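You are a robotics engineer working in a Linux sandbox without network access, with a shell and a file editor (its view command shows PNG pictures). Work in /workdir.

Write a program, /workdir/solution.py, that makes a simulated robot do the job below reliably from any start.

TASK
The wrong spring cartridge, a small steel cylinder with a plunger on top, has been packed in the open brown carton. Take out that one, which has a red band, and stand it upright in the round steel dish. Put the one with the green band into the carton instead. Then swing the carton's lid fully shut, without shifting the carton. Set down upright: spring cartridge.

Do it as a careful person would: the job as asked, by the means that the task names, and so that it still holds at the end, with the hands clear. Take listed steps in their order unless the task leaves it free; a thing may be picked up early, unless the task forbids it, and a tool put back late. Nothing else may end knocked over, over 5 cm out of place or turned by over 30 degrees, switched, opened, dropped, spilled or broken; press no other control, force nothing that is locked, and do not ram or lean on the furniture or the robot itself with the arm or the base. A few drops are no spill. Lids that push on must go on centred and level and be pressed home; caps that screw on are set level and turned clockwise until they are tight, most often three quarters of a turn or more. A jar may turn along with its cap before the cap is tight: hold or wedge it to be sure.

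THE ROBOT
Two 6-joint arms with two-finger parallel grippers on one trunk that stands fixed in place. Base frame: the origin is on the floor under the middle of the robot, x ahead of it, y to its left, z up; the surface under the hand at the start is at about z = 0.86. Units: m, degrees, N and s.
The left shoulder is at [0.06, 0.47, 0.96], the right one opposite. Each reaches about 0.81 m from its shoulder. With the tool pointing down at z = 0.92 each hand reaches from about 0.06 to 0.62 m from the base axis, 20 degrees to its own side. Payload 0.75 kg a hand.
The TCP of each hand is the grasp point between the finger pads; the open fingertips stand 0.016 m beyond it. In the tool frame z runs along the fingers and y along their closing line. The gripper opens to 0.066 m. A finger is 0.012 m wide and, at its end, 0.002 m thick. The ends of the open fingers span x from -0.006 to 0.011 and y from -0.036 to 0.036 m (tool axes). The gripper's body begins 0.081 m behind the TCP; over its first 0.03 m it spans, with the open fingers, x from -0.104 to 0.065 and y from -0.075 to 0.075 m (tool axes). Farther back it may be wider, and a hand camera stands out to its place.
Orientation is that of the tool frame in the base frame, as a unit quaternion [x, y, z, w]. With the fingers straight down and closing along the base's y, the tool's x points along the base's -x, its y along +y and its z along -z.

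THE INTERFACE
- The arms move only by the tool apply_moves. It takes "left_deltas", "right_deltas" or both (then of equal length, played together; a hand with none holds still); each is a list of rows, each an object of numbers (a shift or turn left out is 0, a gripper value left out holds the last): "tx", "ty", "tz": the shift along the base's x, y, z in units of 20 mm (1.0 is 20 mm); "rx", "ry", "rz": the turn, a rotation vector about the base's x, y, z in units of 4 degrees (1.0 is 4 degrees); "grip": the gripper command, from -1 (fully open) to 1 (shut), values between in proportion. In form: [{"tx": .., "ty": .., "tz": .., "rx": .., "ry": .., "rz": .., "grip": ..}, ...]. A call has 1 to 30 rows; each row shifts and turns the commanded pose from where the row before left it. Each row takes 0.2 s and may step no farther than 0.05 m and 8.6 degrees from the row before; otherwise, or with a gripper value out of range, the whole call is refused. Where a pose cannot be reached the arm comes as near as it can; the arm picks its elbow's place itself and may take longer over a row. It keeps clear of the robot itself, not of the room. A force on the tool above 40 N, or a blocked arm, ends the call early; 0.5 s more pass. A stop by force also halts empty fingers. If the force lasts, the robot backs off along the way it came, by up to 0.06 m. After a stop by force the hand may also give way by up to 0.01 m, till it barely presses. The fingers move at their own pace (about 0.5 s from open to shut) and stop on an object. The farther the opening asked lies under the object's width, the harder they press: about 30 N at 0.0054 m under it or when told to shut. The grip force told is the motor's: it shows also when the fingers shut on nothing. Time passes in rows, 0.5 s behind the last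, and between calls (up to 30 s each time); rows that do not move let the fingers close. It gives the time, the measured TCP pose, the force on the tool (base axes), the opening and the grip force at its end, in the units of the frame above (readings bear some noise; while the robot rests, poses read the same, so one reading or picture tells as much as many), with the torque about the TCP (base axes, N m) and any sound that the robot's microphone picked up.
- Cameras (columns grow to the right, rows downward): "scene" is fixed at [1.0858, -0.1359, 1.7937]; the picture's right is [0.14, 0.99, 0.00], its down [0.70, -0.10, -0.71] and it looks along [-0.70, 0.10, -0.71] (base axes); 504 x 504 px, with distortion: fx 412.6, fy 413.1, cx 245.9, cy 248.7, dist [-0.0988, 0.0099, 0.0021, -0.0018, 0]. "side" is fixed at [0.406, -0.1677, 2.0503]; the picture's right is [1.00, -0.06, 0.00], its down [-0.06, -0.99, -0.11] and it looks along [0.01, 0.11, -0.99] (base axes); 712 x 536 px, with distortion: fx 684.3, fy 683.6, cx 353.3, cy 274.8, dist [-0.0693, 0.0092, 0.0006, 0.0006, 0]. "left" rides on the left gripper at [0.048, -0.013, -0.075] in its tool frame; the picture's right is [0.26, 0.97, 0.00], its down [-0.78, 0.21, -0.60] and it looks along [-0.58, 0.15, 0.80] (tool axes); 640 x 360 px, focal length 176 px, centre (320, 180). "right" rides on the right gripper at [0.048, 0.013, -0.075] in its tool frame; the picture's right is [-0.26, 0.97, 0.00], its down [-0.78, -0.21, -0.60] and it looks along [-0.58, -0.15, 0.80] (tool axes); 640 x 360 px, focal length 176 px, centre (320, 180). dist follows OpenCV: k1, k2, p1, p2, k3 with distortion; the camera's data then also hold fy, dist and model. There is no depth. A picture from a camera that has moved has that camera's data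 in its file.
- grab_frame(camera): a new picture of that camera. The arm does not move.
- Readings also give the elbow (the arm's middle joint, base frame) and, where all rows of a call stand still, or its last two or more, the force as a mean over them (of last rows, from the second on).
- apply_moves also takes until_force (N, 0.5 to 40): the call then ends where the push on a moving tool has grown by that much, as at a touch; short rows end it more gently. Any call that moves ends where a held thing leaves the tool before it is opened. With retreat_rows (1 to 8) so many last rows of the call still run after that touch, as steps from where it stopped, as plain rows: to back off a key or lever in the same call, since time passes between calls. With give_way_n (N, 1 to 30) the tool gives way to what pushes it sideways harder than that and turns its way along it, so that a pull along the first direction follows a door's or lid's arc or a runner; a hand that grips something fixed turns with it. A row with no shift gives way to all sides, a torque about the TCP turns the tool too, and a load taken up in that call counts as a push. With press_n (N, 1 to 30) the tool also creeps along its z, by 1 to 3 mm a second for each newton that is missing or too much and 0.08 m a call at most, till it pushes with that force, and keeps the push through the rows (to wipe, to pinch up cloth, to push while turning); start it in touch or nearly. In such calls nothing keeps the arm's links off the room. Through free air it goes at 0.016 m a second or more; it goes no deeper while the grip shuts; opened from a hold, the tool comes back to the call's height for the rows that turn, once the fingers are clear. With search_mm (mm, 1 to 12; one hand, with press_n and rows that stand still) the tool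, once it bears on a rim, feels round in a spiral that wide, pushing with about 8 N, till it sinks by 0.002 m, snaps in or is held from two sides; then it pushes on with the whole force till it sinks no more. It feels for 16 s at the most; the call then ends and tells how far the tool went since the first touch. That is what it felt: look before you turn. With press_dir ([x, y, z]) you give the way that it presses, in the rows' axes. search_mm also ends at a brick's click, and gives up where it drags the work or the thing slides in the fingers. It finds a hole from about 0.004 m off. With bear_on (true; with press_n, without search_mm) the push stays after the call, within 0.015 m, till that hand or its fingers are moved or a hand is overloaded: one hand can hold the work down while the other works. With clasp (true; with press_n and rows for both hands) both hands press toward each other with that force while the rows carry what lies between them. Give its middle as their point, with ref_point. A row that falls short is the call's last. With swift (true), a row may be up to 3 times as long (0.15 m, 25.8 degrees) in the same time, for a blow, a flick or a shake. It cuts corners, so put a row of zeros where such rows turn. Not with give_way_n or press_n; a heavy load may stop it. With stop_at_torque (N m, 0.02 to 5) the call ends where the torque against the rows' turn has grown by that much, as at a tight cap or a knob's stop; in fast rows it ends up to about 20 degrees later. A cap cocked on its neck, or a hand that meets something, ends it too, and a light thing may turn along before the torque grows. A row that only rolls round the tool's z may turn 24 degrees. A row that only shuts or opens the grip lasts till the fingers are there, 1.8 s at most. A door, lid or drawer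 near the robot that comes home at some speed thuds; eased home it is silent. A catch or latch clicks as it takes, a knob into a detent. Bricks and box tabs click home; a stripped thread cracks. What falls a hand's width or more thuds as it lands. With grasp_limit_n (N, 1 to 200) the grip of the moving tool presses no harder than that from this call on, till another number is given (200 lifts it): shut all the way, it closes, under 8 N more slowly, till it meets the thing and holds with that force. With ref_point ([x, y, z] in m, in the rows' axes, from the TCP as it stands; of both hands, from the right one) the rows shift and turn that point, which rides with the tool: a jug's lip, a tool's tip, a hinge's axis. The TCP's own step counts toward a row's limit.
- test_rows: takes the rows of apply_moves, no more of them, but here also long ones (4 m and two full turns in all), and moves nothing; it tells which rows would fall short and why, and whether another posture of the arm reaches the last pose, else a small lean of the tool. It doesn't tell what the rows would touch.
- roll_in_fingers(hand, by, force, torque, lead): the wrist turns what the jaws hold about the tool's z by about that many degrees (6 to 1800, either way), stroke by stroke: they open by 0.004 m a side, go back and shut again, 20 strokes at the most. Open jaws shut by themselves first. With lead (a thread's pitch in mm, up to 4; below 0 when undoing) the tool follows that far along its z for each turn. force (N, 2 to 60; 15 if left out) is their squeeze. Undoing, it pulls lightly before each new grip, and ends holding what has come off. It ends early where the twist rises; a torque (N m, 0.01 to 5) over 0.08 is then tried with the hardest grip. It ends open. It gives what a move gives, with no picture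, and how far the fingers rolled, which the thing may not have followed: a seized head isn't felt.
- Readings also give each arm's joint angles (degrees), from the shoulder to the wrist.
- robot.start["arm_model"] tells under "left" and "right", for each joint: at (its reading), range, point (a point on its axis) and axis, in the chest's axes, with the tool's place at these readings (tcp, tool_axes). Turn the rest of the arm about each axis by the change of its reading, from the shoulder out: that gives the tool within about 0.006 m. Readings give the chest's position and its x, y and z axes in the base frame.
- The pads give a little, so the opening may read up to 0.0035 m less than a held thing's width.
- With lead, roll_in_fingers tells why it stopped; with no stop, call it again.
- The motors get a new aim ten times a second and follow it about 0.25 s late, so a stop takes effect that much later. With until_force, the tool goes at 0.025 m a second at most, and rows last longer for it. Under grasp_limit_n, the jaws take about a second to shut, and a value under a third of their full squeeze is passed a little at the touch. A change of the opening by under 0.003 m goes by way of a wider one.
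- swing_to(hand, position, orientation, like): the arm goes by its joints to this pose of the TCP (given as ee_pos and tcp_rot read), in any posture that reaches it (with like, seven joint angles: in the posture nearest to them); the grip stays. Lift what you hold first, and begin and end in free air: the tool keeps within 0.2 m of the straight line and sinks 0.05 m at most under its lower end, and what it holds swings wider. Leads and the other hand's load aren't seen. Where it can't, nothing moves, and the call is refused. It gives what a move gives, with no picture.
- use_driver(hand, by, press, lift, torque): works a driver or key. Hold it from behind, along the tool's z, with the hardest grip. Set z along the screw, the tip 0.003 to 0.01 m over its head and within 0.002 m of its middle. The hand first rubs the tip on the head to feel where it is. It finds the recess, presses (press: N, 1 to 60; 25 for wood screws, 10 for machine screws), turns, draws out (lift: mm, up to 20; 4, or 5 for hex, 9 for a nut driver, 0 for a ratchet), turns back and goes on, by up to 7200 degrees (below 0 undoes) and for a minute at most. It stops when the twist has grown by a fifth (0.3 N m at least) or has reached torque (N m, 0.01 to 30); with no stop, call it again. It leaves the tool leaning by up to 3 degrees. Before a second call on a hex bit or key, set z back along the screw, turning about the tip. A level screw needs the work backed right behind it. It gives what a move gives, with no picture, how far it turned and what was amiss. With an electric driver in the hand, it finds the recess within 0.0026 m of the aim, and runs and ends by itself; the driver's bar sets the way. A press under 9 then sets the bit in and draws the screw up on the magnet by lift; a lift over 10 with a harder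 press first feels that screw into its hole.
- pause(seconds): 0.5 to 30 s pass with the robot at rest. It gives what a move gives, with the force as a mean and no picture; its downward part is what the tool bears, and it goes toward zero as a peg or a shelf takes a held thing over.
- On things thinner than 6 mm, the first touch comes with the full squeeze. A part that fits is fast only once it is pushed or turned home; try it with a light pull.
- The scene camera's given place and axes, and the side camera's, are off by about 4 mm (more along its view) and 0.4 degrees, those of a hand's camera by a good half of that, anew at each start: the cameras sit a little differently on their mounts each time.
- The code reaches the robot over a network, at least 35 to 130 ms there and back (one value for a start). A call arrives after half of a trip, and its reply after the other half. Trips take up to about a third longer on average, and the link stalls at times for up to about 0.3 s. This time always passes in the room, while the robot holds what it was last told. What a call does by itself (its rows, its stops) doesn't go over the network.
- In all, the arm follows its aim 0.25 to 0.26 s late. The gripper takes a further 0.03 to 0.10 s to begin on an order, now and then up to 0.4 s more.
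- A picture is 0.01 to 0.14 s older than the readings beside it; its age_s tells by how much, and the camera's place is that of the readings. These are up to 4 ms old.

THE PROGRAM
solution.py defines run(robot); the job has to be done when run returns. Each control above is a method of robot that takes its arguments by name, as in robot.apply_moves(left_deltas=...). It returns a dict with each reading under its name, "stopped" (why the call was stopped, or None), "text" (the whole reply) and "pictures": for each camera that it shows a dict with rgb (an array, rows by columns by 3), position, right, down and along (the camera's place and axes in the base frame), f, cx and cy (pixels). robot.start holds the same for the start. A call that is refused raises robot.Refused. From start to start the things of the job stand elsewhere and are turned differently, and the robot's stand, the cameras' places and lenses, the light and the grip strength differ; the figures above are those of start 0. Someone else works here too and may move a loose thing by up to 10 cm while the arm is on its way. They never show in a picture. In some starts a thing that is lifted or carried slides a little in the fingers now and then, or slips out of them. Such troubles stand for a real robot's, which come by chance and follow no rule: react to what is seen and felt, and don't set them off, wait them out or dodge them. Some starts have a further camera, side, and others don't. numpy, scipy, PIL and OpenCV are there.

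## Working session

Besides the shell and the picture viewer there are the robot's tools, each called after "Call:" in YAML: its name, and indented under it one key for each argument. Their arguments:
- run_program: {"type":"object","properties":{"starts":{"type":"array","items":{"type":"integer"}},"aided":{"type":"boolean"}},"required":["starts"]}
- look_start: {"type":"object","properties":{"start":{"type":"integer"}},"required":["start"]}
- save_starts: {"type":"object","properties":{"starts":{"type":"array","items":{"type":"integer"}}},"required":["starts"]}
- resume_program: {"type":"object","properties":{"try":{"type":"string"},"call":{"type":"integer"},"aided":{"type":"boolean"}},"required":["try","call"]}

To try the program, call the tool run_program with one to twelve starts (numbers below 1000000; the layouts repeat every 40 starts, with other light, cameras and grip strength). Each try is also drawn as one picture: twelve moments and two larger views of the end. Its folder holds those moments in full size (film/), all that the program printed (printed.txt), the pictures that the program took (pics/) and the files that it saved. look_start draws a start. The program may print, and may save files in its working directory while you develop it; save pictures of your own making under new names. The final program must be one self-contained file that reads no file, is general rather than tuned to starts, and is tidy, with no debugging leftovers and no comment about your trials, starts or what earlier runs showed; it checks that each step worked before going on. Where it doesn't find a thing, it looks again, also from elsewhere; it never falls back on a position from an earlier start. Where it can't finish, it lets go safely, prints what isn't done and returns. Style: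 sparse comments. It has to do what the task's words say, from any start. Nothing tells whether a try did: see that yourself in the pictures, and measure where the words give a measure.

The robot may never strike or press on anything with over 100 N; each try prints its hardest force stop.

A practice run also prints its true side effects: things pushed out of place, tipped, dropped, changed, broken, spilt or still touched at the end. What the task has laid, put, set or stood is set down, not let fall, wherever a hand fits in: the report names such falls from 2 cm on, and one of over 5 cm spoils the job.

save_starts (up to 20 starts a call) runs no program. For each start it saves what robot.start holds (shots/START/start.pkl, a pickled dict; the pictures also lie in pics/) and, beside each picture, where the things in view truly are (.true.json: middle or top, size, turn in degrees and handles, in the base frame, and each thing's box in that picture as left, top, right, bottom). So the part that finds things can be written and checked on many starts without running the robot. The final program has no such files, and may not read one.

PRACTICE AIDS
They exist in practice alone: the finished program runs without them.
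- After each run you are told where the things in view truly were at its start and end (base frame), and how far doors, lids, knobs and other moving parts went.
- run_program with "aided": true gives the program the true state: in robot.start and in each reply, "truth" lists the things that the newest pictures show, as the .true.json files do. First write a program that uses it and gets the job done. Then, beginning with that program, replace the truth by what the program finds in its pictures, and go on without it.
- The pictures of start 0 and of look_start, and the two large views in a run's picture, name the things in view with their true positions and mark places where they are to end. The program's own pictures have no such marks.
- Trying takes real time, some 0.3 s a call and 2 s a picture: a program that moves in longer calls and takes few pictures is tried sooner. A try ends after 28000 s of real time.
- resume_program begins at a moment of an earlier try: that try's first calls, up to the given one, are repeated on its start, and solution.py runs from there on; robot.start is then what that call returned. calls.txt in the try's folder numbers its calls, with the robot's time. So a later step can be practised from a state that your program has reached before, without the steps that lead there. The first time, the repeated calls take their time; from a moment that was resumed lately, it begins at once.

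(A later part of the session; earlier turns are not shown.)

Call:
run_program:
  starts: [600,601,602,603,604,605,606,607,608,609]

```text
start 600: the program ran to its end; ended at 529 s after 358 calls; force stops 0; side effects: none; picture: runs/035_start600/film.png
truly, at the start (base frame, m): spring cartridge middle [0.5, -0.099, 0.876], turned -90.0 degrees; dish top [0.494, -0.302, 0.874], turned -1.0 degrees; spring cartridge middle [0.364, -0.324, 0.873], turned -138.0 degrees; parts carton middle [0.5, -0.1, 0.916], turned 0.0 degrees; carton lid middle [0.5, 0.011, 1.054], turned to 110.1 degrees (shut 0.0, open 175.0); cartridge plunger middle [0.364, -0.324, 0.892], slid to -0.0 (shut 0.0, open 0.009); steel parts dish middle [0.494, -0.302, 0.881], turned -1.0 degrees; tare key middle [0.57, 0.396, 0.888], slid to -0.0 (shut 0.0, open 0.002); sample key middle [0.57, 0.37, 0.888], slid to -0.0 (shut 0.0, open 0.002); tester power switch middle [0.578, 0.57, 0.895], turned to -35.0 degrees (shut -35.0, open 35.0); gauge zero key middle [0.629, 0.235, 0.985], slid to -0.0 (shut 0.0, open 0.002); gauge spindle middle [0.639, 0.235, 0.998], slid to -0.0 (shut 0.0, open 0.03)
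truly, at the end (base frame, m): spring cartridge middle [0.495, -0.301, 0.887], turned -172.0 degrees; dish top [0.494, -0.302, 0.874], turned -1.0 degrees; spring cartridge middle [0.493, -0.103, 0.876], turned 134.0 degrees; parts carton middle [0.5, -0.1, 0.916], turned 0.0 degrees; carton lid middle [0.5, -0.101, 0.972], turned to -0.0 degrees (shut 0.0, open 175.0); cartridge plunger middle [0.495, -0.301, 0.906], slid to -0.0 (shut 0.0, open 0.009); steel parts dish middle [0.494, -0.302, 0.881], turned -1.0 degrees; tare key middle [0.57, 0.396, 0.888], slid to -0.0 (shut 0.0, open 0.002); sample key middle [0.57, 0.37, 0.888], slid to -0.0 (shut 0.0, open 0.002); tester power switch middle [0.578, 0.57, 0.895], turned to -35.0 degrees (shut -35.0, open 35.0); gauge zero key middle [0.629, 0.235, 0.985], slid to -0.0 (shut 0.0, open 0.002); gauge spindle middle [0.639, 0.235, 0.998], slid to -0.0 (shut 0.0, open 0.03)
truly, parts that move: carton lid turns from 0 (shut) to 175 (open) degrees: 110.1 at the start, -0 to 110.4 on the way, -0 at the end; cartridge plunger slides from 0 (shut) to 9 (open) mm: -0 at the start, -0 to 9 on the way, -0 at the end; tare key slides from 0 (shut) to 2 (open) mm: -0 at the start, -0 to -0 on the way, -0 at the end; sample key slides from 0 (shut) to 2 (open) mm: -0 at the start, -0 to -0 on the way, -0 at the end; tester power switch turns from -35 (shut) to 35 (open) degrees: -35 at the start, -35 to -35 on the way, -35 at the end; gauge zero key slides from 0 (shut) to 2 (open) mm: -0 at the start, -0 to -0 on the way, -0 at the end; gauge spindle slides from 0 (shut) to 30 (open) mm: -0 at the start, -0 to -0 on the way, -0 at the end; carton tuck flap turns from -4 (shut) to 35 (open) degrees: -4 at the start, -4 to 0.7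 on the way, -0.6 at the end
Trying again: the cartridge slipped out of the fingers.
Trying again: stopped in row 1 (right hand): the held thing left the tool; the commanded pose is now the measured one.
Done.

start 601: the program ran to its end; ended at 388 s after 226 calls; force stops 0; side effects: none; picture: runs/035_start601/film.png
truly, at the start (base frame, m): spring cartridge middle [0.45, 0.051, 0.876], turned -90.0 degrees; dish top [0.47, -0.15, 0.874], turned -90.0 degrees; spring cartridge middle [0.24, -0.209, 0.873], turned 157.0 degrees; parts carton middle [0.45, 0.05, 0.916], turned 0.0 degrees; carton lid middle [0.45, 0.161, 1.054], turned to 110.1 degrees (shut 0.0, open 175.0); carton tuck flap middle [0.45, 0.177, 1.128], turned to -4.0 degrees (shut -4.0, open 35.0); lifting lever middle [0.579, 0.321, 1.044], turned to 0.0 degrees (shut 0.0, open 30.0); gauge zero key middle [0.579, 0.385, 0.985], slid to -0.0 (shut 0.0, open 0.002); gauge spindle middle [0.589, 0.385, 0.998], slid to -0.0 (shut 0.0, open 0.03); sample key middle [0.52, 0.52, 0.888], slid to -0.0 (shut 0.0, open 0.002); tare key middle [0.52, 0.546, 0.888], slid to -0.0 (shut 0.0, open 0.002); cartridge plunger middle [0.24, -0.209, 0.892], slid to -0.0 (shut 0.0, open 0.009); height gauge middle [0.615, 0.385, 0.967], turned -90.0 degrees; counting scale middle [0.61, 0.57, 0.886], turned -90.0 degrees; bagged timing belt middle [0.627, -0.458, 0.865], turned 6.0 degrees
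truly, at the end (base frame, m): spring cartridge middle [0.472, -0.151, 0.887], turned -88.0 degrees; dish top [0.47, -0.15, 0.874], turned -90.0 degrees; parts carton middle [0.45, 0.051, 0.916], turned 0.0 degrees; carton lid middle [0.45, 0.05, 0.972], turned to -0.0 degrees (shut 0.0, open 175.0); lifting lever middle [0.579, 0.321, 1.044], turned to 0.0 degrees (shut 0.0, open 30.0); gauge zero key middle [0.579, 0.385, 0.985], slid to -0.0 (shut 0.0, open 0.002); gauge spindle middle [0.589, 0.385, 0.998], slid to -0.0 (shut 0.0, open 0.03); sample key middle [0.52, 0.52, 0.888], slid to -0.0 (shut 0.0, open 0.002); tare key middle [0.52, 0.546, 0.888], slid to -0.0 (shut 0.0, open 0.002); height gauge middle [0.615, 0.385, 0.967], turned -90.0 degrees; counting scale middle [0.61, 0.57, 0.886], turned -90.0 degrees; cartridge plunger middle [0.472, -0.151, 0.906], slid to -0.0 (shut 0.0, open 0.009); bagged timing belt middle [0.627, -0.458, 0.865], turned 6.0 degrees
truly, parts that move: carton lid turns from 0 (shut) to 175 (open) degrees: 110.1 at the start, -0 to 110.3 on the way, -0 at the end; carton tuck flap turns from -4 (shut) to 35 (open) degrees: -4 at the start, -4 to 0.6 on the way, -0.6 at the end; lifting lever turns from 0 (shut) to 30 (open) degrees: 0 at the start, 0 to 0 on the way, 0 at the end; gauge zero key slides from 0 (shut) to 2 (open) mm: -0 at the start, -0 to -0 on the way, -0 at the end; gauge spindle slides from 0 (shut) to 30 (open) mm: -0 at the start, -0 to -0 on the way, -0 at the end; sample key slides from 0 (shut) to 2 (open) mm: -0 at the start, -0 to -0 on the way, -0 at the end; tare key slides from 0 (shut) to 2 (open) mm: -0 at the start, -0 to -0 on the way, -0 at the end; cartridge plunger slides from 0 (shut) to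 9 (open) mm: -0 at the start, -0 to -0 on the way, -0 at the end
Done.

start 602: the program ran to its end; ended at 355 s after 215 calls; force stops 0; side effects: none; picture: runs/035_start602/film.png
truly, at the start (base frame, m): spring cartridge middle [0.45, -0.049, 0.876], turned -90.0 degrees; dish top [0.43, -0.332, 0.874], turned 23.0 degrees; spring cartridge middle [0.419, -0.188, 0.873], turned -140.0 degrees; parts carton middle [0.45, -0.05, 0.916], turned 0.0 degrees; carton lid middle [0.45, 0.061, 1.054], turned to 110.1 degrees (shut 0.0, open 175.0); steel parts dish middle [0.43, -0.332, 0.881], turned 23.0 degrees; tare key middle [0.52, 0.446, 0.888], slid to -0.0 (shut 0.0, open 0.002); sample key middle [0.52, 0.42, 0.888], slid to -0.0 (shut 0.0, open 0.002); gauge zero key middle [0.579, 0.285, 0.985], slid to -0.0 (shut 0.0, open 0.002); gauge spindle middle [0.589, 0.285, 0.998], slid to -0.0 (shut 0.0, open 0.03); tester power switch middle [0.528, 0.62, 0.895], turned to -35.0 degrees (shut -35.0, open 35.0); lifting lever middle [0.579, 0.221, 1.044], turned to 0.0 degrees (shut 0.0, open 30.0); test key middle [0.535, 0.654, 0.894], slid to -0.0 (shut 0.0, open 0.002); cartridge plunger middle [0.419, -0.188, 0.892], slid to -0.0 (shut 0.0, open 0.009); counting scale middle [0.61, 0.47, 0.886], turned -90.0 degrees; carton tuck flap middle [0.45, 0.077, 1.128], turned to -4.0 degrees (shut -4.0, open 35.0)
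truly, at the end (base frame, m): spring cartridge middle [0.429, -0.335, 0.887], turned -91.0 degrees; dish top [0.43, -0.332, 0.874], turned 23.0 degrees; parts carton middle [0.45, -0.05, 0.916], turned 0.0 degrees; carton lid middle [0.45, -0.051, 0.972], turned to -0.0 degrees (shut 0.0, open 175.0); cartridge plunger middle [0.429, -0.335, 0.906], slid to -0.0 (shut 0.0, open 0.009); steel parts dish middle [0.43, -0.332, 0.881], turned 23.0 degrees; tare key middle [0.52, 0.446, 0.888], slid to -0.0 (shut 0.0, open 0.002); sample key middle [0.52, 0.42, 0.888], slid to -0.0 (shut 0.0, open 0.002); tester power switch middle [0.528, 0.62, 0.895], turned to -35.0 degrees (shut -35.0, open 35.0); gauge zero key middle [0.579, 0.285, 0.985], slid to -0.0 (shut 0.0, open 0.002); gauge spindle middle [0.589, 0.285, 0.998], slid to -0.0 (shut 0.0, open 0.03); lifting lever middle [0.579, 0.221, 1.044], turned to 0.0 degrees (shut 0.0, open 30.0); test key middle [0.535, 0.654, 0.894], slid to -0.0 (shut 0.0, open 0.002); counting scale middle [0.61, 0.47, 0.886], turned -90.0 degrees; bagged timing belt middle [0.62, -0.43, 0.865], turned 16.0 degrees; height gauge middle [0.615, 0.285, 0.967], turned -90.0 degrees
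truly, parts that move: carton lid turns from 0 (shut) to 175 (open) degrees: 110.1 at the start, -0 to 110.2 on the way, -0 at the end; tare key slides from 0 (shut) to 2 (open) mm: -0 at the start, -0 to -0 on the way, -0 at the end; sample key slides from 0 (shut) to 2 (open) mm: -0 at the start, -0 to -0 on the way, -0 at the end; gauge zero key slides from 0 (shut) to 2 (open) mm: -0 at the start, -0 to -0 on the way, -0 at the end; gauge spindle slides from 0 (shut) to 30 (open) mm: -0 at the start, -0 to -0 on the way, -0 at the end; tester power switch turns from -35 (shut) to 35 (open) degrees: -35 at the start, -35 to -35 on the way, -35 at the end; lifting lever turns from 0 (shut) to 30 (open) degrees: 0 at the start, 0 to 0 on the way, 0 at the end; test key slides from 0 (shut) to 2 (open) mm: -0 at the start, -0 to -0 on the way, -0 at the end
Done.

start 603: the program ran to its end; ended at 303 s after 211 calls; force stops 0; side effects: none; picture: runs/035_start603/film.png
truly, at the start (base frame, m): spring cartridge middle [0.5, -0.049, 0.876], turned -90.0 degrees; dish top [0.471, -0.35, 0.874], turned -154.0 degrees; spring cartridge middle [0.285, -0.15, 0.873], turned 137.0 degrees; parts carton middle [0.5, -0.05, 0.916], turned 0.0 degrees; carton lid middle [0.5, 0.061, 1.054], turned to 110.1 degrees (shut 0.0, open 175.0); steel parts dish middle [0.471, -0.35, 0.881], turned -154.0 degrees; tare key middle [0.57, 0.446, 0.888], slid to -0.0 (shut 0.0, open 0.002); sample key middle [0.57, 0.42, 0.888], slid to -0.0 (shut 0.0, open 0.002); tester power switch middle [0.578, 0.62, 0.895], turned to -35.0 degrees (shut -35.0, open 35.0); cartridge plunger middle [0.285, -0.15, 0.892], slid to -0.0 (shut 0.0, open 0.009);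 gauge spindle middle [0.639, 0.285, 0.998], slid to -0.0 (shut 0.0, open 0.03); lifting lever middle [0.629, 0.221, 1.044], turned to 0.0 degrees (shut 0.0, open 30.0); carton tuck flap middle [0.5, 0.077, 1.128], turned to -4.0 degrees (shut -4.0, open 35.0)
truly, at the end (base frame, m): spring cartridge middle [0.481, -0.351, 0.887], turned -103.0 degrees; dish top [0.471, -0.35, 0.874], turned -154.0 degrees; parts carton middle [0.499, -0.05, 0.916], turned 0.0 degrees; carton lid middle [0.499, -0.052, 0.972], turned to -0.0 degrees (shut 0.0, open 175.0); cartridge plunger middle [0.481, -0.351, 0.906], slid to -0.0 (shut 0.0, open 0.009); steel parts dish middle [0.471, -0.35, 0.881], turned -154.0 degrees; tare key middle [0.57, 0.446, 0.888], slid to -0.0 (shut 0.0, open 0.002); sample key middle [0.57, 0.42, 0.888], slid to -0.0 (shut 0.0, open 0.002); tester power switch middle [0.578, 0.62, 0.895], turned to -35.0 degrees (shut -35.0, open 35.0); gauge spindle middle [0.639, 0.285, 0.998], slid to -0.0 (shut 0.0, open 0.03); lifting lever middle [0.629, 0.221, 1.044], turned to 0.0 degrees (shut 0.0, open 30.0); counting scale middle [0.66, 0.47, 0.886], turned -90.0 degrees
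truly, parts that move: carton lid turns from 0 (shut) to 175 (open) degrees: 110.1 at the start, -0 to 110.2 on the way, -0 at the end; tare key slides from 0 (shut) to 2 (open) mm: -0 at the start, -0 to -0 on the way, -0 at the end; sample key slides from 0 (shut) to 2 (open) mm: -0 at the start, -0 to -0 on the way, -0 at the end; tester power switch turns from -35 (shut) to 35 (open) degrees: -35 at the start, -35 to -35 on the way, -35 at the end; cartridge plunger slides from 0 (shut) to 9 (open) mm: -0 at the start, -0 to -0 on the way, -0 at the end; gauge spindle slides from 0 (shut) to 30 (open) mm: -0 at the start, -0 to -0 on the way, -0 at the end; lifting lever turns from 0 (shut) to 30 (open) degrees: 0 at the start, 0 to 0 on the way, 0 at the end; carton tuck flap turns from -4 (shut) to 35 (open) degrees: -4 at the start, -4 to 0.9 on the way, -0.6 at the end
Trying again: the cartridge is out of sight.
Done.

start 604: the program ran to its end; ended at 259 s after 174 calls; force stops 0; side effects: none; picture: runs/035_start604/film.png
truly, at the start (base frame, m): spring cartridge middle [0.45, 0.001, 0.876], turned -90.0 degrees; dish top [0.444, -0.221, 0.874], turned 71.0 degrees; spring cartridge middle [0.297, -0.122, 0.873], turned 32.0 degrees; parts carton middle [0.45, 0.0, 0.916], turned 0.0 degrees; carton lid middle [0.45, 0.111, 1.054], turned to 110.1 degrees (shut 0.0, open 175.0); sample key middle [0.52, 0.47, 0.888], slid to -0.0 (shut 0.0, open 0.002); gauge zero key middle [0.579, 0.335, 0.985], slid to -0.0 (shut 0.0, open 0.002); gauge spindle middle [0.589, 0.335, 0.998], slid to -0.0 (shut 0.0, open 0.03); lifting lever middle [0.579, 0.271, 1.044], turned to 0.0 degrees (shut 0.0, open 30.0); carton tuck flap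 middle [0.45, 0.127, 1.128], turned to -4.0 degrees (shut -4.0, open 35.0); tester power switch middle [0.528, 0.67, 0.895], turned to -35.0 degrees (shut -35.0, open 35.0); steel parts dish middle [0.444, -0.221, 0.881], turned 71.0 degrees; counting scale middle [0.61, 0.52, 0.886], turned -90.0 degrees; height gauge middle [0.615, 0.335, 0.967], turned -90.0 degrees; cartridge plunger middle [0.297, -0.122, 0.892], slid to -0.0 (shut 0.0, open 0.009); bagged timing belt middle [0.627, -0.508, 0.865], turned 6.0 degrees
truly, at the end (base frame, m): spring cartridge middle [0.445, -0.219, 0.887], turned -88.0 degrees; dish top [0.444, -0.221, 0.874], turned 71.0 degrees; parts carton middle [0.45, 0.0, 0.916], turned 0.0 degrees; carton lid middle [0.45, -0.001, 0.972], turned to -0.0 degrees (shut 0.0, open 175.0); sample key middle [0.52, 0.47, 0.888], slid to -0.0 (shut 0.0, open 0.002); gauge zero key middle [0.579, 0.335, 0.985], slid to -0.0 (shut 0.0, open 0.002); gauge spindle middle [0.589, 0.335, 0.998], slid to -0.0 (shut 0.0, open 0.03); lifting lever middle [0.579, 0.271, 1.044], turned to 0.0 degrees (shut 0.0, open 30.0); cartridge plunger middle [0.445, -0.219, 0.906], slid to -0.0 (shut 0.0, open 0.009); tester power switch middle [0.528, 0.67, 0.895], turned to -35.0 degrees (shut -35.0, open 35.0); steel parts dish middle [0.444, -0.221, 0.881], turned 71.0 degrees; counting scale middle [0.61, 0.52, 0.886], turned -90.0 degrees; height gauge middle [0.615, 0.335, 0.967], turned -90.0 degrees; bagged timing belt middle [0.627, -0.508, 0.865], turned 6.0 degrees; bagged timing belt middle [0.62, -0.38, 0.865], turned 16.0 degrees
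truly, parts that move: carton lid turns from 0 (shut) to 175 (open) degrees: 110.1 at the start, -0 to 110.2 on the way, -0 at the end; sample key slides from 0 (shut) to 2 (open) mm: -0 at the start, -0 to -0 on the way, -0 at the end; gauge zero key slides from 0 (shut) to 2 (open) mm: -0 at the start, -0 to -0 on the way, -0 at the end; gauge spindle slides from 0 (shut) to 30 (open) mm: -0 at the start, -0 to -0 on the way, -0 at the end; lifting lever turns from 0 (shut) to 30 (open) degrees: 0 at the start, 0 to 0 on the way, 0 at the end; carton tuck flap turns from -4 (shut) to 35 (open) degrees: -4 at the start, -4 to 0.5 on the way, -0.6 at the end; tester power switch turns from -35 (shut) to 35 (open) degrees: -35 at the start, -35 to -35 on the way, -35 at the end; cartridge plunger slides from 0 (shut) to 9 (open) mm: -0 at the start, -0 to -0 on the way, -0 at the end
Done.

start 605: the program ran to its end; ended at 518 s after 360 calls; force stops 0; side effects: none; picture: runs/035_start605/film.png
truly, at the start (base frame, m): spring cartridge middle [0.55, 0.051, 0.876], turned -90.0 degrees; dish top [0.553, -0.142, 0.874], turned -77.0 degrees; spring cartridge middle [0.357, -0.235, 0.873], turned -18.0 degrees; parts carton middle [0.55, 0.05, 0.916], turned 0.0 degrees; carton lid middle [0.55, 0.161, 1.054], turned to 110.1 degrees (shut 0.0, open 175.0); cartridge plunger middle [0.357, -0.235, 0.892], slid to -0.0 (shut 0.0, open 0.009); carton tuck flap middle [0.55, 0.177, 1.128], turned to -4.0 degrees (shut -4.0, open 35.0); lifting lever middle [0.679, 0.321, 1.044], turned to 0.0 degrees (shut 0.0, open 30.0); gauge zero key middle [0.679, 0.385, 0.985], slid to -0.0 (shut 0.0, open 0.002); gauge spindle middle [0.689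, 0.385, 0.998], slid to -0.0 (shut 0.0, open 0.03)
truly, at the end (base frame, m): spring cartridge middle [0.549, -0.142, 0.887], turned -143.0 degrees; dish top [0.553, -0.142, 0.874], turned -77.0 degrees; spring cartridge middle [0.567, 0.048, 0.876], turned 61.0 degrees; parts carton middle [0.55, 0.05, 0.916], turned 0.0 degrees; carton lid middle [0.55, 0.049, 0.972], turned to -0.0 degrees (shut 0.0, open 175.0); lifting lever middle [0.679, 0.321, 1.044], turned to 0.0 degrees (shut 0.0, open 30.0); gauge spindle middle [0.689, 0.385, 0.998], slid to -0.0 (shut 0.0, open 0.03)
truly, parts that move: carton lid turns from 0 (shut) to 175 (open) degrees: 110.1 at the start, 0 to 110.2 on the way, -0 at the end; cartridge plunger slides from 0 (shut) to 9 (open) mm: -0 at the start, -0 to -0 on the way, -0 at the end; carton tuck flap turns from -4 (shut) to 35 (open) degrees: -4 at the start, -4 to -0.6 on the way, -0.6 at the end; lifting lever turns from 0 (shut) to 30 (open) degrees: 0 at the start, 0 to 0 on the way, 0 at the end; gauge zero key slides from 0 (shut) to 2 (open) mm: -0 at the start, -0 to -0 on the way, -0 at the end; gauge spindle slides from 0 (shut) to 30 (open) mm: -0 at the start, -0 to -0 on the way, -0 at the end; bagged adjusting bolt top turns from 0 (shut) to 70 (open) degrees: 0.3 at the start, 0.3 to 0.3 on the way, 0.3 at the end; bagged timing belt top turns from 0 (shut) to 70 (open) degrees: 0 at the start, 0 to 0 on the way, 0 at the end
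Trying again: the cartridge is out of sight.
Done.

start 606: the program ran to its end; ended at 507 s after 363 calls; force stops 0; side effects: none; picture: runs/035_start606/film.png
truly, at the start (base frame, m): spring cartridge middle [0.45, -0.049, 0.876], turned -90.0 degrees; dish top [0.421, -0.332, 0.874], turned -159.0 degrees; spring cartridge middle [0.282, -0.134, 0.873], turned 150.0 degrees; parts carton middle [0.45, -0.05, 0.916], turned 0.0 degrees; carton lid middle [0.45, 0.061, 1.054], turned to 110.1 degrees (shut 0.0, open 175.0); steel parts dish middle [0.421, -0.332, 0.881], turned -159.0 degrees; tare key middle [0.52, 0.446, 0.888], slid to -0.0 (shut 0.0, open 0.002); sample key middle [0.52, 0.42, 0.888], slid to -0.0 (shut 0.0, open 0.002); gauge zero key middle [0.579, 0.285, 0.985], slid to -0.0 (shut 0.0, open 0.002); gauge spindle middle [0.589, 0.285, 0.998], slid to -0.0 (shut 0.0, open 0.03); tester power switch middle [0.528, 0.62, 0.895], turned to -35.0 degrees (shut -35.0, open 35.0); lifting lever middle [0.579, 0.221, 1.044], turned to 0.0 degrees (shut 0.0, open 30.0); counting scale middle [0.61, 0.47, 0.886], turned -90.0 degrees; carton tuck flap middle [0.45, 0.077, 1.128], turned to -4.0 degrees (shut -4.0, open 35.0); cartridge plunger middle [0.282, -0.134, 0.892], slid to -0.0 (shut 0.0, open 0.009); bagged timing belt middle [0.62, -0.43, 0.865], turned 16.0 degrees
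truly, at the end (base frame, m): spring cartridge middle [0.419, -0.331, 0.887], turned -88.0 degrees; dish top [0.421, -0.332, 0.874], turned -159.0 degrees; parts carton middle [0.455, -0.052, 0.916], turned 0.0 degrees; carton lid middle [0.455, -0.053, 0.972], turned to -0.0 degrees (shut 0.0, open 175.0); cartridge plunger middle [0.419, -0.331, 0.906], slid to -0.0 (shut 0.0, open 0.009); steel parts dish middle [0.421, -0.332, 0.881], turned -159.0 degrees; tare key middle [0.52, 0.446, 0.888], slid to -0.0 (shut 0.0, open 0.002); sample key middle [0.52, 0.42, 0.888], slid to -0.0 (shut 0.0, open 0.002); gauge zero key middle [0.579, 0.285, 0.985], slid to -0.0 (shut 0.0, open 0.002); tester power switch middle [0.528, 0.62, 0.895], turned to -35.0 degrees (shut -35.0, open 35.0); gauge spindle middle [0.589, 0.285, 0.998], slid to -0.0 (shut 0.0, open 0.03); lifting lever middle [0.579, 0.221, 1.044], turned to 0.0 degrees (shut 0.0, open 30.0); counting scale middle [0.61, 0.47, 0.886], turned -90.0 degrees; bagged timing belt middle [0.62, -0.43, 0.865], turned 16.0 degrees; height gauge middle [0.615, 0.285, 0.967], turned -90.0 degrees; bagged timing belt middle [0.616, -0.358, 0.867], turned -11.0 degrees
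truly, parts that move: carton lid turns from 0 (shut) to 175 (open) degrees: 110.1 at the start, 0 to 110.2 on the way, -0 at the end; tare key slides from 0 (shut) to 2 (open) mm: -0 at the start, -0 to -0 on the way, -0 at the end; sample key slides from 0 (shut) to 2 (open) mm: -0 at the start, -0 to -0 on the way, -0 at the end; gauge zero key slides from 0 (shut) to 2 (open) mm: -0 at the start, -0 to -0 on the way, -0 at the end; gauge spindle slides from 0 (shut) to 30 (open) mm: -0 at the start, -0 to -0 on the way, -0 at the end; tester power switch turns from -35 (shut) to 35 (open) degrees: -35 at the start, -35 to -35 on the way, -35 at the end; lifting lever turns from 0 (shut) to 30 (open) degrees: 0 at the start, 0 to 0 on the way, 0 at the end; carton tuck flap turns from -4 (shut) to 35 (open) degrees: -4 at the start, -4 to 0.4 on the way, -0.6 at the end
Trying again: the cartridge is out of sight.
Trying again: the cartridge slipped out of the fingers.
Trying again: stopped in row 3 (right hand): the held thing left the tool; the commanded pose is now the measured one.
Done.

start 607: the program ran to its end; ended at 372 s after 252 calls; force stops 1, the hardest at 40 N; side effects: none; picture: runs/035_start607/film.png
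truly, at the start (base frame, m): spring cartridge middle [0.45, 0.051, 0.876], turned -90.0 degrees; dish top [0.453, -0.201, 0.874], turned 6.0 degrees; spring cartridge middle [0.315, -0.242, 0.873], turned 52.0 degrees; parts carton middle [0.45, 0.05, 0.916], turned 0.0 degrees; carton lid middle [0.45, 0.161, 1.054], turned to 110.1 degrees (shut 0.0, open 175.0); carton tuck flap middle [0.45, 0.177, 1.128], turned to -4.0 degrees (shut -4.0, open 35.0); lifting lever middle [0.579, 0.321, 1.044], turned to 0.0 degrees (shut 0.0, open 30.0); gauge zero key middle [0.579, 0.385, 0.985], slid to -0.0 (shut 0.0, open 0.002); gauge spindle middle [0.589, 0.385, 0.998], slid to -0.0 (shut 0.0, open 0.03); cartridge plunger middle [0.315, -0.242, 0.892], slid to -0.0 (shut 0.0, open 0.009); sample key middle [0.52, 0.52, 0.888], slid to -0.0 (shut 0.0, open 0.002); height gauge middle [0.615, 0.385, 0.967], turned -90.0 degrees; steel parts dish middle [0.453, -0.201, 0.881], turned 6.0 degrees; counting scale middle [0.61, 0.57, 0.886], turned -90.0 degrees; tester power switch middle [0.528, 0.72, 0.895], turned to -35.0 degrees (shut -35.0, open 35.0); bagged timing belt middle [0.627, -0.458, 0.865], turned 6.0 degrees
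truly, at the end (base frame, m): spring cartridge middle [0.448, -0.199, 0.887], turned -121.0 degrees; dish top [0.453, -0.201, 0.874], turned 6.0 degrees; spring cartridge middle [0.452, 0.083, 0.876], turned 94.0 degrees; parts carton middle [0.45, 0.051, 0.916], turned 0.0 degrees; carton lid middle [0.45, 0.05, 0.972], turned to -0.0 degrees (shut 0.0, open 175.0); lifting lever middle [0.579, 0.321, 1.044], turned to 0.0 degrees (shut 0.0, open 30.0); gauge zero key middle [0.579, 0.385, 0.985], slid to -0.0 (shut 0.0, open 0.002); gauge spindle middle [0.589, 0.385, 0.998], slid to -0.0 (shut 0.0, open 0.03); cartridge plunger middle [0.448, -0.199, 0.906], slid to -0.0 (shut 0.0, open 0.009); steel parts dish middle [0.453, -0.201, 0.881], turned 6.0 degrees; height gauge middle [0.615, 0.385, 0.967], turned -90.0 degrees; counting scale middle [0.61, 0.57, 0.886], turned -90.0 degrees; bagged timing belt middle [0.627, -0.458, 0.865], turned 6.0 degrees; bagged timing belt middle [0.62, -0.33, 0.865], turned 16.0 degrees
truly, parts that move: carton lid turns from 0 (shut) to 175 (open) degrees: 110.1 at the start, -0 to 111.3 on the way, -0 at the end; carton tuck flap turns from -4 (shut) to 35 (open) degrees: -4 at the start, -4 to 0.2 on the way, -0.6 at the end; lifting lever turns from 0 (shut) to 30 (open) degrees: 0 at the start, 0 to 0 on the way, 0 at the end; gauge zero key slides from 0 (shut) to 2 (open) mm: -0 at the start, -0 to -0 on the way, -0 at the end; gauge spindle slides from 0 (shut) to 30 (open) mm: -0 at the start, -0 to -0 on the way, -0 at the end; cartridge plunger slides from 0 (shut) to 9 (open) mm: -0 at the start, -0 to -0 on the way, -0 at the end; sample key slides from 0 (shut) to 2 (open) mm: -0 at the start, -0 to -0 on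 the way, -0 at the end; tester power switch turns from -35 (shut) to 35 (open) degrees: -35 at the start, -35 to -35 on the way, -35 at the end
Trying again: the cartridge is out of sight.
Trying again: stopped in row 3 (right hand): the force on the tool passed its limit at 40 N (the readings are from after the stop); the commanded pose is now the measured one.
Done.

start 608: the program ran to its end; ended at 370 s after 258 calls; force stops 0; side effects: none; picture: runs/035_start608/film.png
truly, at the start (base frame, m): spring cartridge middle [0.5, -0.049, 0.876], turned -90.0 degrees; dish top [0.435, -0.354, 0.874], turned 170.0 degrees; spring cartridge middle [0.416, -0.164, 0.873], turned -157.0 degrees; parts carton middle [0.5, -0.05, 0.916], turned 0.0 degrees; carton lid middle [0.5, 0.061, 1.054], turned to 110.1 degrees (shut 0.0, open 175.0); steel parts dish middle [0.435, -0.354, 0.881], turned 170.0 degrees; tare key middle [0.57, 0.446, 0.888], slid to -0.0 (shut 0.0, open 0.002); sample key middle [0.57, 0.42, 0.888], slid to -0.0 (shut 0.0, open 0.002); tester power switch middle [0.578, 0.62, 0.895], turned to -35.0 degrees (shut -35.0, open 35.0); gauge zero key middle [0.629, 0.285, 0.985], slid to -0.0 (shut 0.0, open 0.002); gauge spindle middle [0.639, 0.285, 0.998], slid to -0.0 (shut 0.0, open 0.03); cartridge plunger middle [0.416, -0.164, 0.892], slid to -0.0 (shut 0.0, open 0.009); lifting lever middle [0.629, 0.221, 1.044], turned to 0.0 degrees (shut 0.0, open 30.0); carton tuck flap middle [0.5, 0.077, 1.128], turned to -4.0 degrees (shut -4.0, open 35.0)
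truly, at the end (base frame, m): spring cartridge middle [0.437, -0.331, 0.887], turned -121.0 degrees; dish top [0.435, -0.354, 0.874], turned 170.0 degrees; parts carton middle [0.501, -0.049, 0.916], turned 0.0 degrees; carton lid middle [0.501, -0.05, 0.972], turned to -0.0 degrees (shut 0.0, open 175.0); cartridge plunger middle [0.437, -0.331, 0.906], slid to -0.0 (shut 0.0, open 0.009); steel parts dish middle [0.435, -0.354, 0.881], turned 170.0 degrees; tare key middle [0.57, 0.446, 0.888], slid to -0.0 (shut 0.0, open 0.002); sample key middle [0.57, 0.42, 0.888], slid to -0.0 (shut 0.0, open 0.002); tester power switch middle [0.578, 0.62, 0.895], turned to -35.0 degrees (shut -35.0, open 35.0); gauge zero key middle [0.629, 0.285, 0.985], slid to -0.0 (shut 0.0, open 0.002); gauge spindle middle [0.639, 0.285, 0.998], slid to -0.0 (shut 0.0, open 0.03); lifting lever middle [0.629, 0.221, 1.044], turned to 0.0 degrees (shut 0.0, open 30.0); counting scale middle [0.66, 0.47, 0.886], turned -90.0 degrees
truly, parts that move: carton lid turns from 0 (shut) to 175 (open) degrees: 110.1 at the start, -0 to 110.6 on the way, -0 at the end; tare key slides from 0 (shut) to 2 (open) mm: -0 at the start, -0 to -0 on the way, -0 at the end; sample key slides from 0 (shut) to 2 (open) mm: -0 at the start, -0 to -0 on the way, -0 at the end; tester power switch turns from -35 (shut) to 35 (open) degrees: -35 at the start, -35 to -35 on the way, -35 at the end; gauge zero key slides from 0 (shut) to 2 (open) mm: -0 at the start, -0 to -0 on the way, -0 at the end; gauge spindle slides from 0 (shut) to 30 (open) mm: -0 at the start, -0 to -0 on the way, -0 at the end; cartridge plunger slides from 0 (shut) to 9 (open) mm: -0 at the start, -0 to -0 on the way, -0 at the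 end; lifting lever turns from 0 (shut) to 30 (open) degrees: 0 at the start, 0 to 0 on the way, 0 at the end
Trying again: the cartridge is out of sight.
Trying again: the cartridge slipped out of the fingers.
Trying again: stopped in row 2 (right hand): the held thing left the tool; the commanded pose is now the measured one.
Done.

start 609: the program ran to its end; ended at 242 s after 163 calls; force stops 0; side effects: none; picture: runs/035_start609/film.png
truly, at the start (base frame, m): spring cartridge middle [0.5, 0.001, 0.876], turned -90.0 degrees; dish top [0.493, -0.283, 0.874], turned -67.0 degrees; spring cartridge middle [0.344, -0.227, 0.873], turned 22.0 degrees; parts carton middle [0.5, 0.0, 0.916], turned 0.0 degrees; carton lid middle [0.5, 0.111, 1.054], turned to 110.1 degrees (shut 0.0, open 175.0); cartridge plunger middle [0.344, -0.227, 0.892], slid to -0.0 (shut 0.0, open 0.009); steel parts dish middle [0.493, -0.283, 0.881], turned -67.0 degrees; gauge zero key middle [0.629, 0.335, 0.985], slid to -0.0 (shut 0.0, open 0.002); carton tuck flap middle [0.5, 0.127, 1.128], turned to -4.0 degrees (shut -4.0, open 35.0); gauge spindle middle [0.639, 0.335, 0.998], slid to -0.0 (shut 0.0, open 0.03); lifting lever middle [0.629, 0.271, 1.044], turned to 0.0 degrees (shut 0.0, open 30.0); tester power switch middle [0.578, 0.67, 0.895], turned to -35.0 degrees (shut -35.0, open 35.0)
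truly, at the end (base frame, m): spring cartridge middle [0.495, -0.282, 0.887], turned -86.0 degrees; dish top [0.493, -0.283, 0.874], turned -67.0 degrees; parts carton middle [0.5, 0.0, 0.916], turned 0.0 degrees; carton lid middle [0.5, -0.001, 0.972], turned to -0.0 degrees (shut 0.0, open 175.0); cartridge plunger middle [0.495, -0.282, 0.906], slid to -0.0 (shut 0.0, open 0.009); steel parts dish middle [0.493, -0.283, 0.881], turned -67.0 degrees; gauge zero key middle [0.629, 0.335, 0.985], slid to -0.0 (shut 0.0, open 0.002); gauge spindle middle [0.639, 0.335, 0.998], slid to -0.0 (shut 0.0, open 0.03); lifting lever middle [0.629, 0.271, 1.044], turned to 0.0 degrees (shut 0.0, open 30.0); tester power switch middle [0.578, 0.67, 0.895], turned to -35.0 degrees (shut -35.0, open 35.0)
truly, parts that move: carton lid turns from 0 (shut) to 175 (open) degrees: 110.1 at the start, -0 to 110.1 on the way, -0 at the end; cartridge plunger slides from 0 (shut) to 9 (open) mm: -0 at the start, -0 to -0 on the way, -0 at the end; gauge zero key slides from 0 (shut) to 2 (open) mm: -0 at the start, -0 to -0 on the way, -0 at the end; carton tuck flap turns from -4 (shut) to 35 (open) degrees: -4 at the start, -4 to 0.9 on the way, -0.6 at the end; gauge spindle slides from 0 (shut) to 30 (open) mm: -0 at the start, -0 to -0 on the way, -0 at the end; lifting lever turns from 0 (shut) to 30 (open) degrees: 0 at the start, 0 to 0 on the way, 0 at the end; tester power switch turns from -35 (shut) to 35 (open) degrees: -35 at the start, -35 to -35 on the way, -35 at the end; bagged adjusting bolt top turns from 0 (shut) to 70 (open) degrees: 0.3 at the start, 0.3 to 0.3 on the way, 0.3 at the end
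Done.
```

```bash
cd /workdir && cat > chk.py <<'E'
import cv2,glob,sys,numpy as np,json
cols=[]
for d in sorted(glob.glob(f'/workdir/runs/{int(sys.argv[1]):03d}_*')):
    fs=sorted(glob.glob(d+'/pics/*.png'),key=lambda f:int(f.split('/')[-1].split('_')[0]))
    hand=[f for f in fs if f.endswith(('right.png','left.png'))]
    col=[]
    for f in (hand[-4],hand[-3]):
        im=cv2.imread(f)[20:150,255:385]
        col.append(cv2.resize(((im/255)**0.7*255).astype(np.uint8),(300,300),interpolation=cv2.INTER_CUBIC))
    cv2.putText(col[0],d[-3:],(5,22),0,0.8,(0,0,255),2);cols.append(np.vstack(col))
while len(cols)%5: cols.append(0*cols[0])
cv2.imwrite('/workdir/v/a.png',np.vstack([np.hstack(cols[i:i+5]) for i in range(0,len(cols),5)]))
E
python chk.py 35
```

```text
(no output)
```

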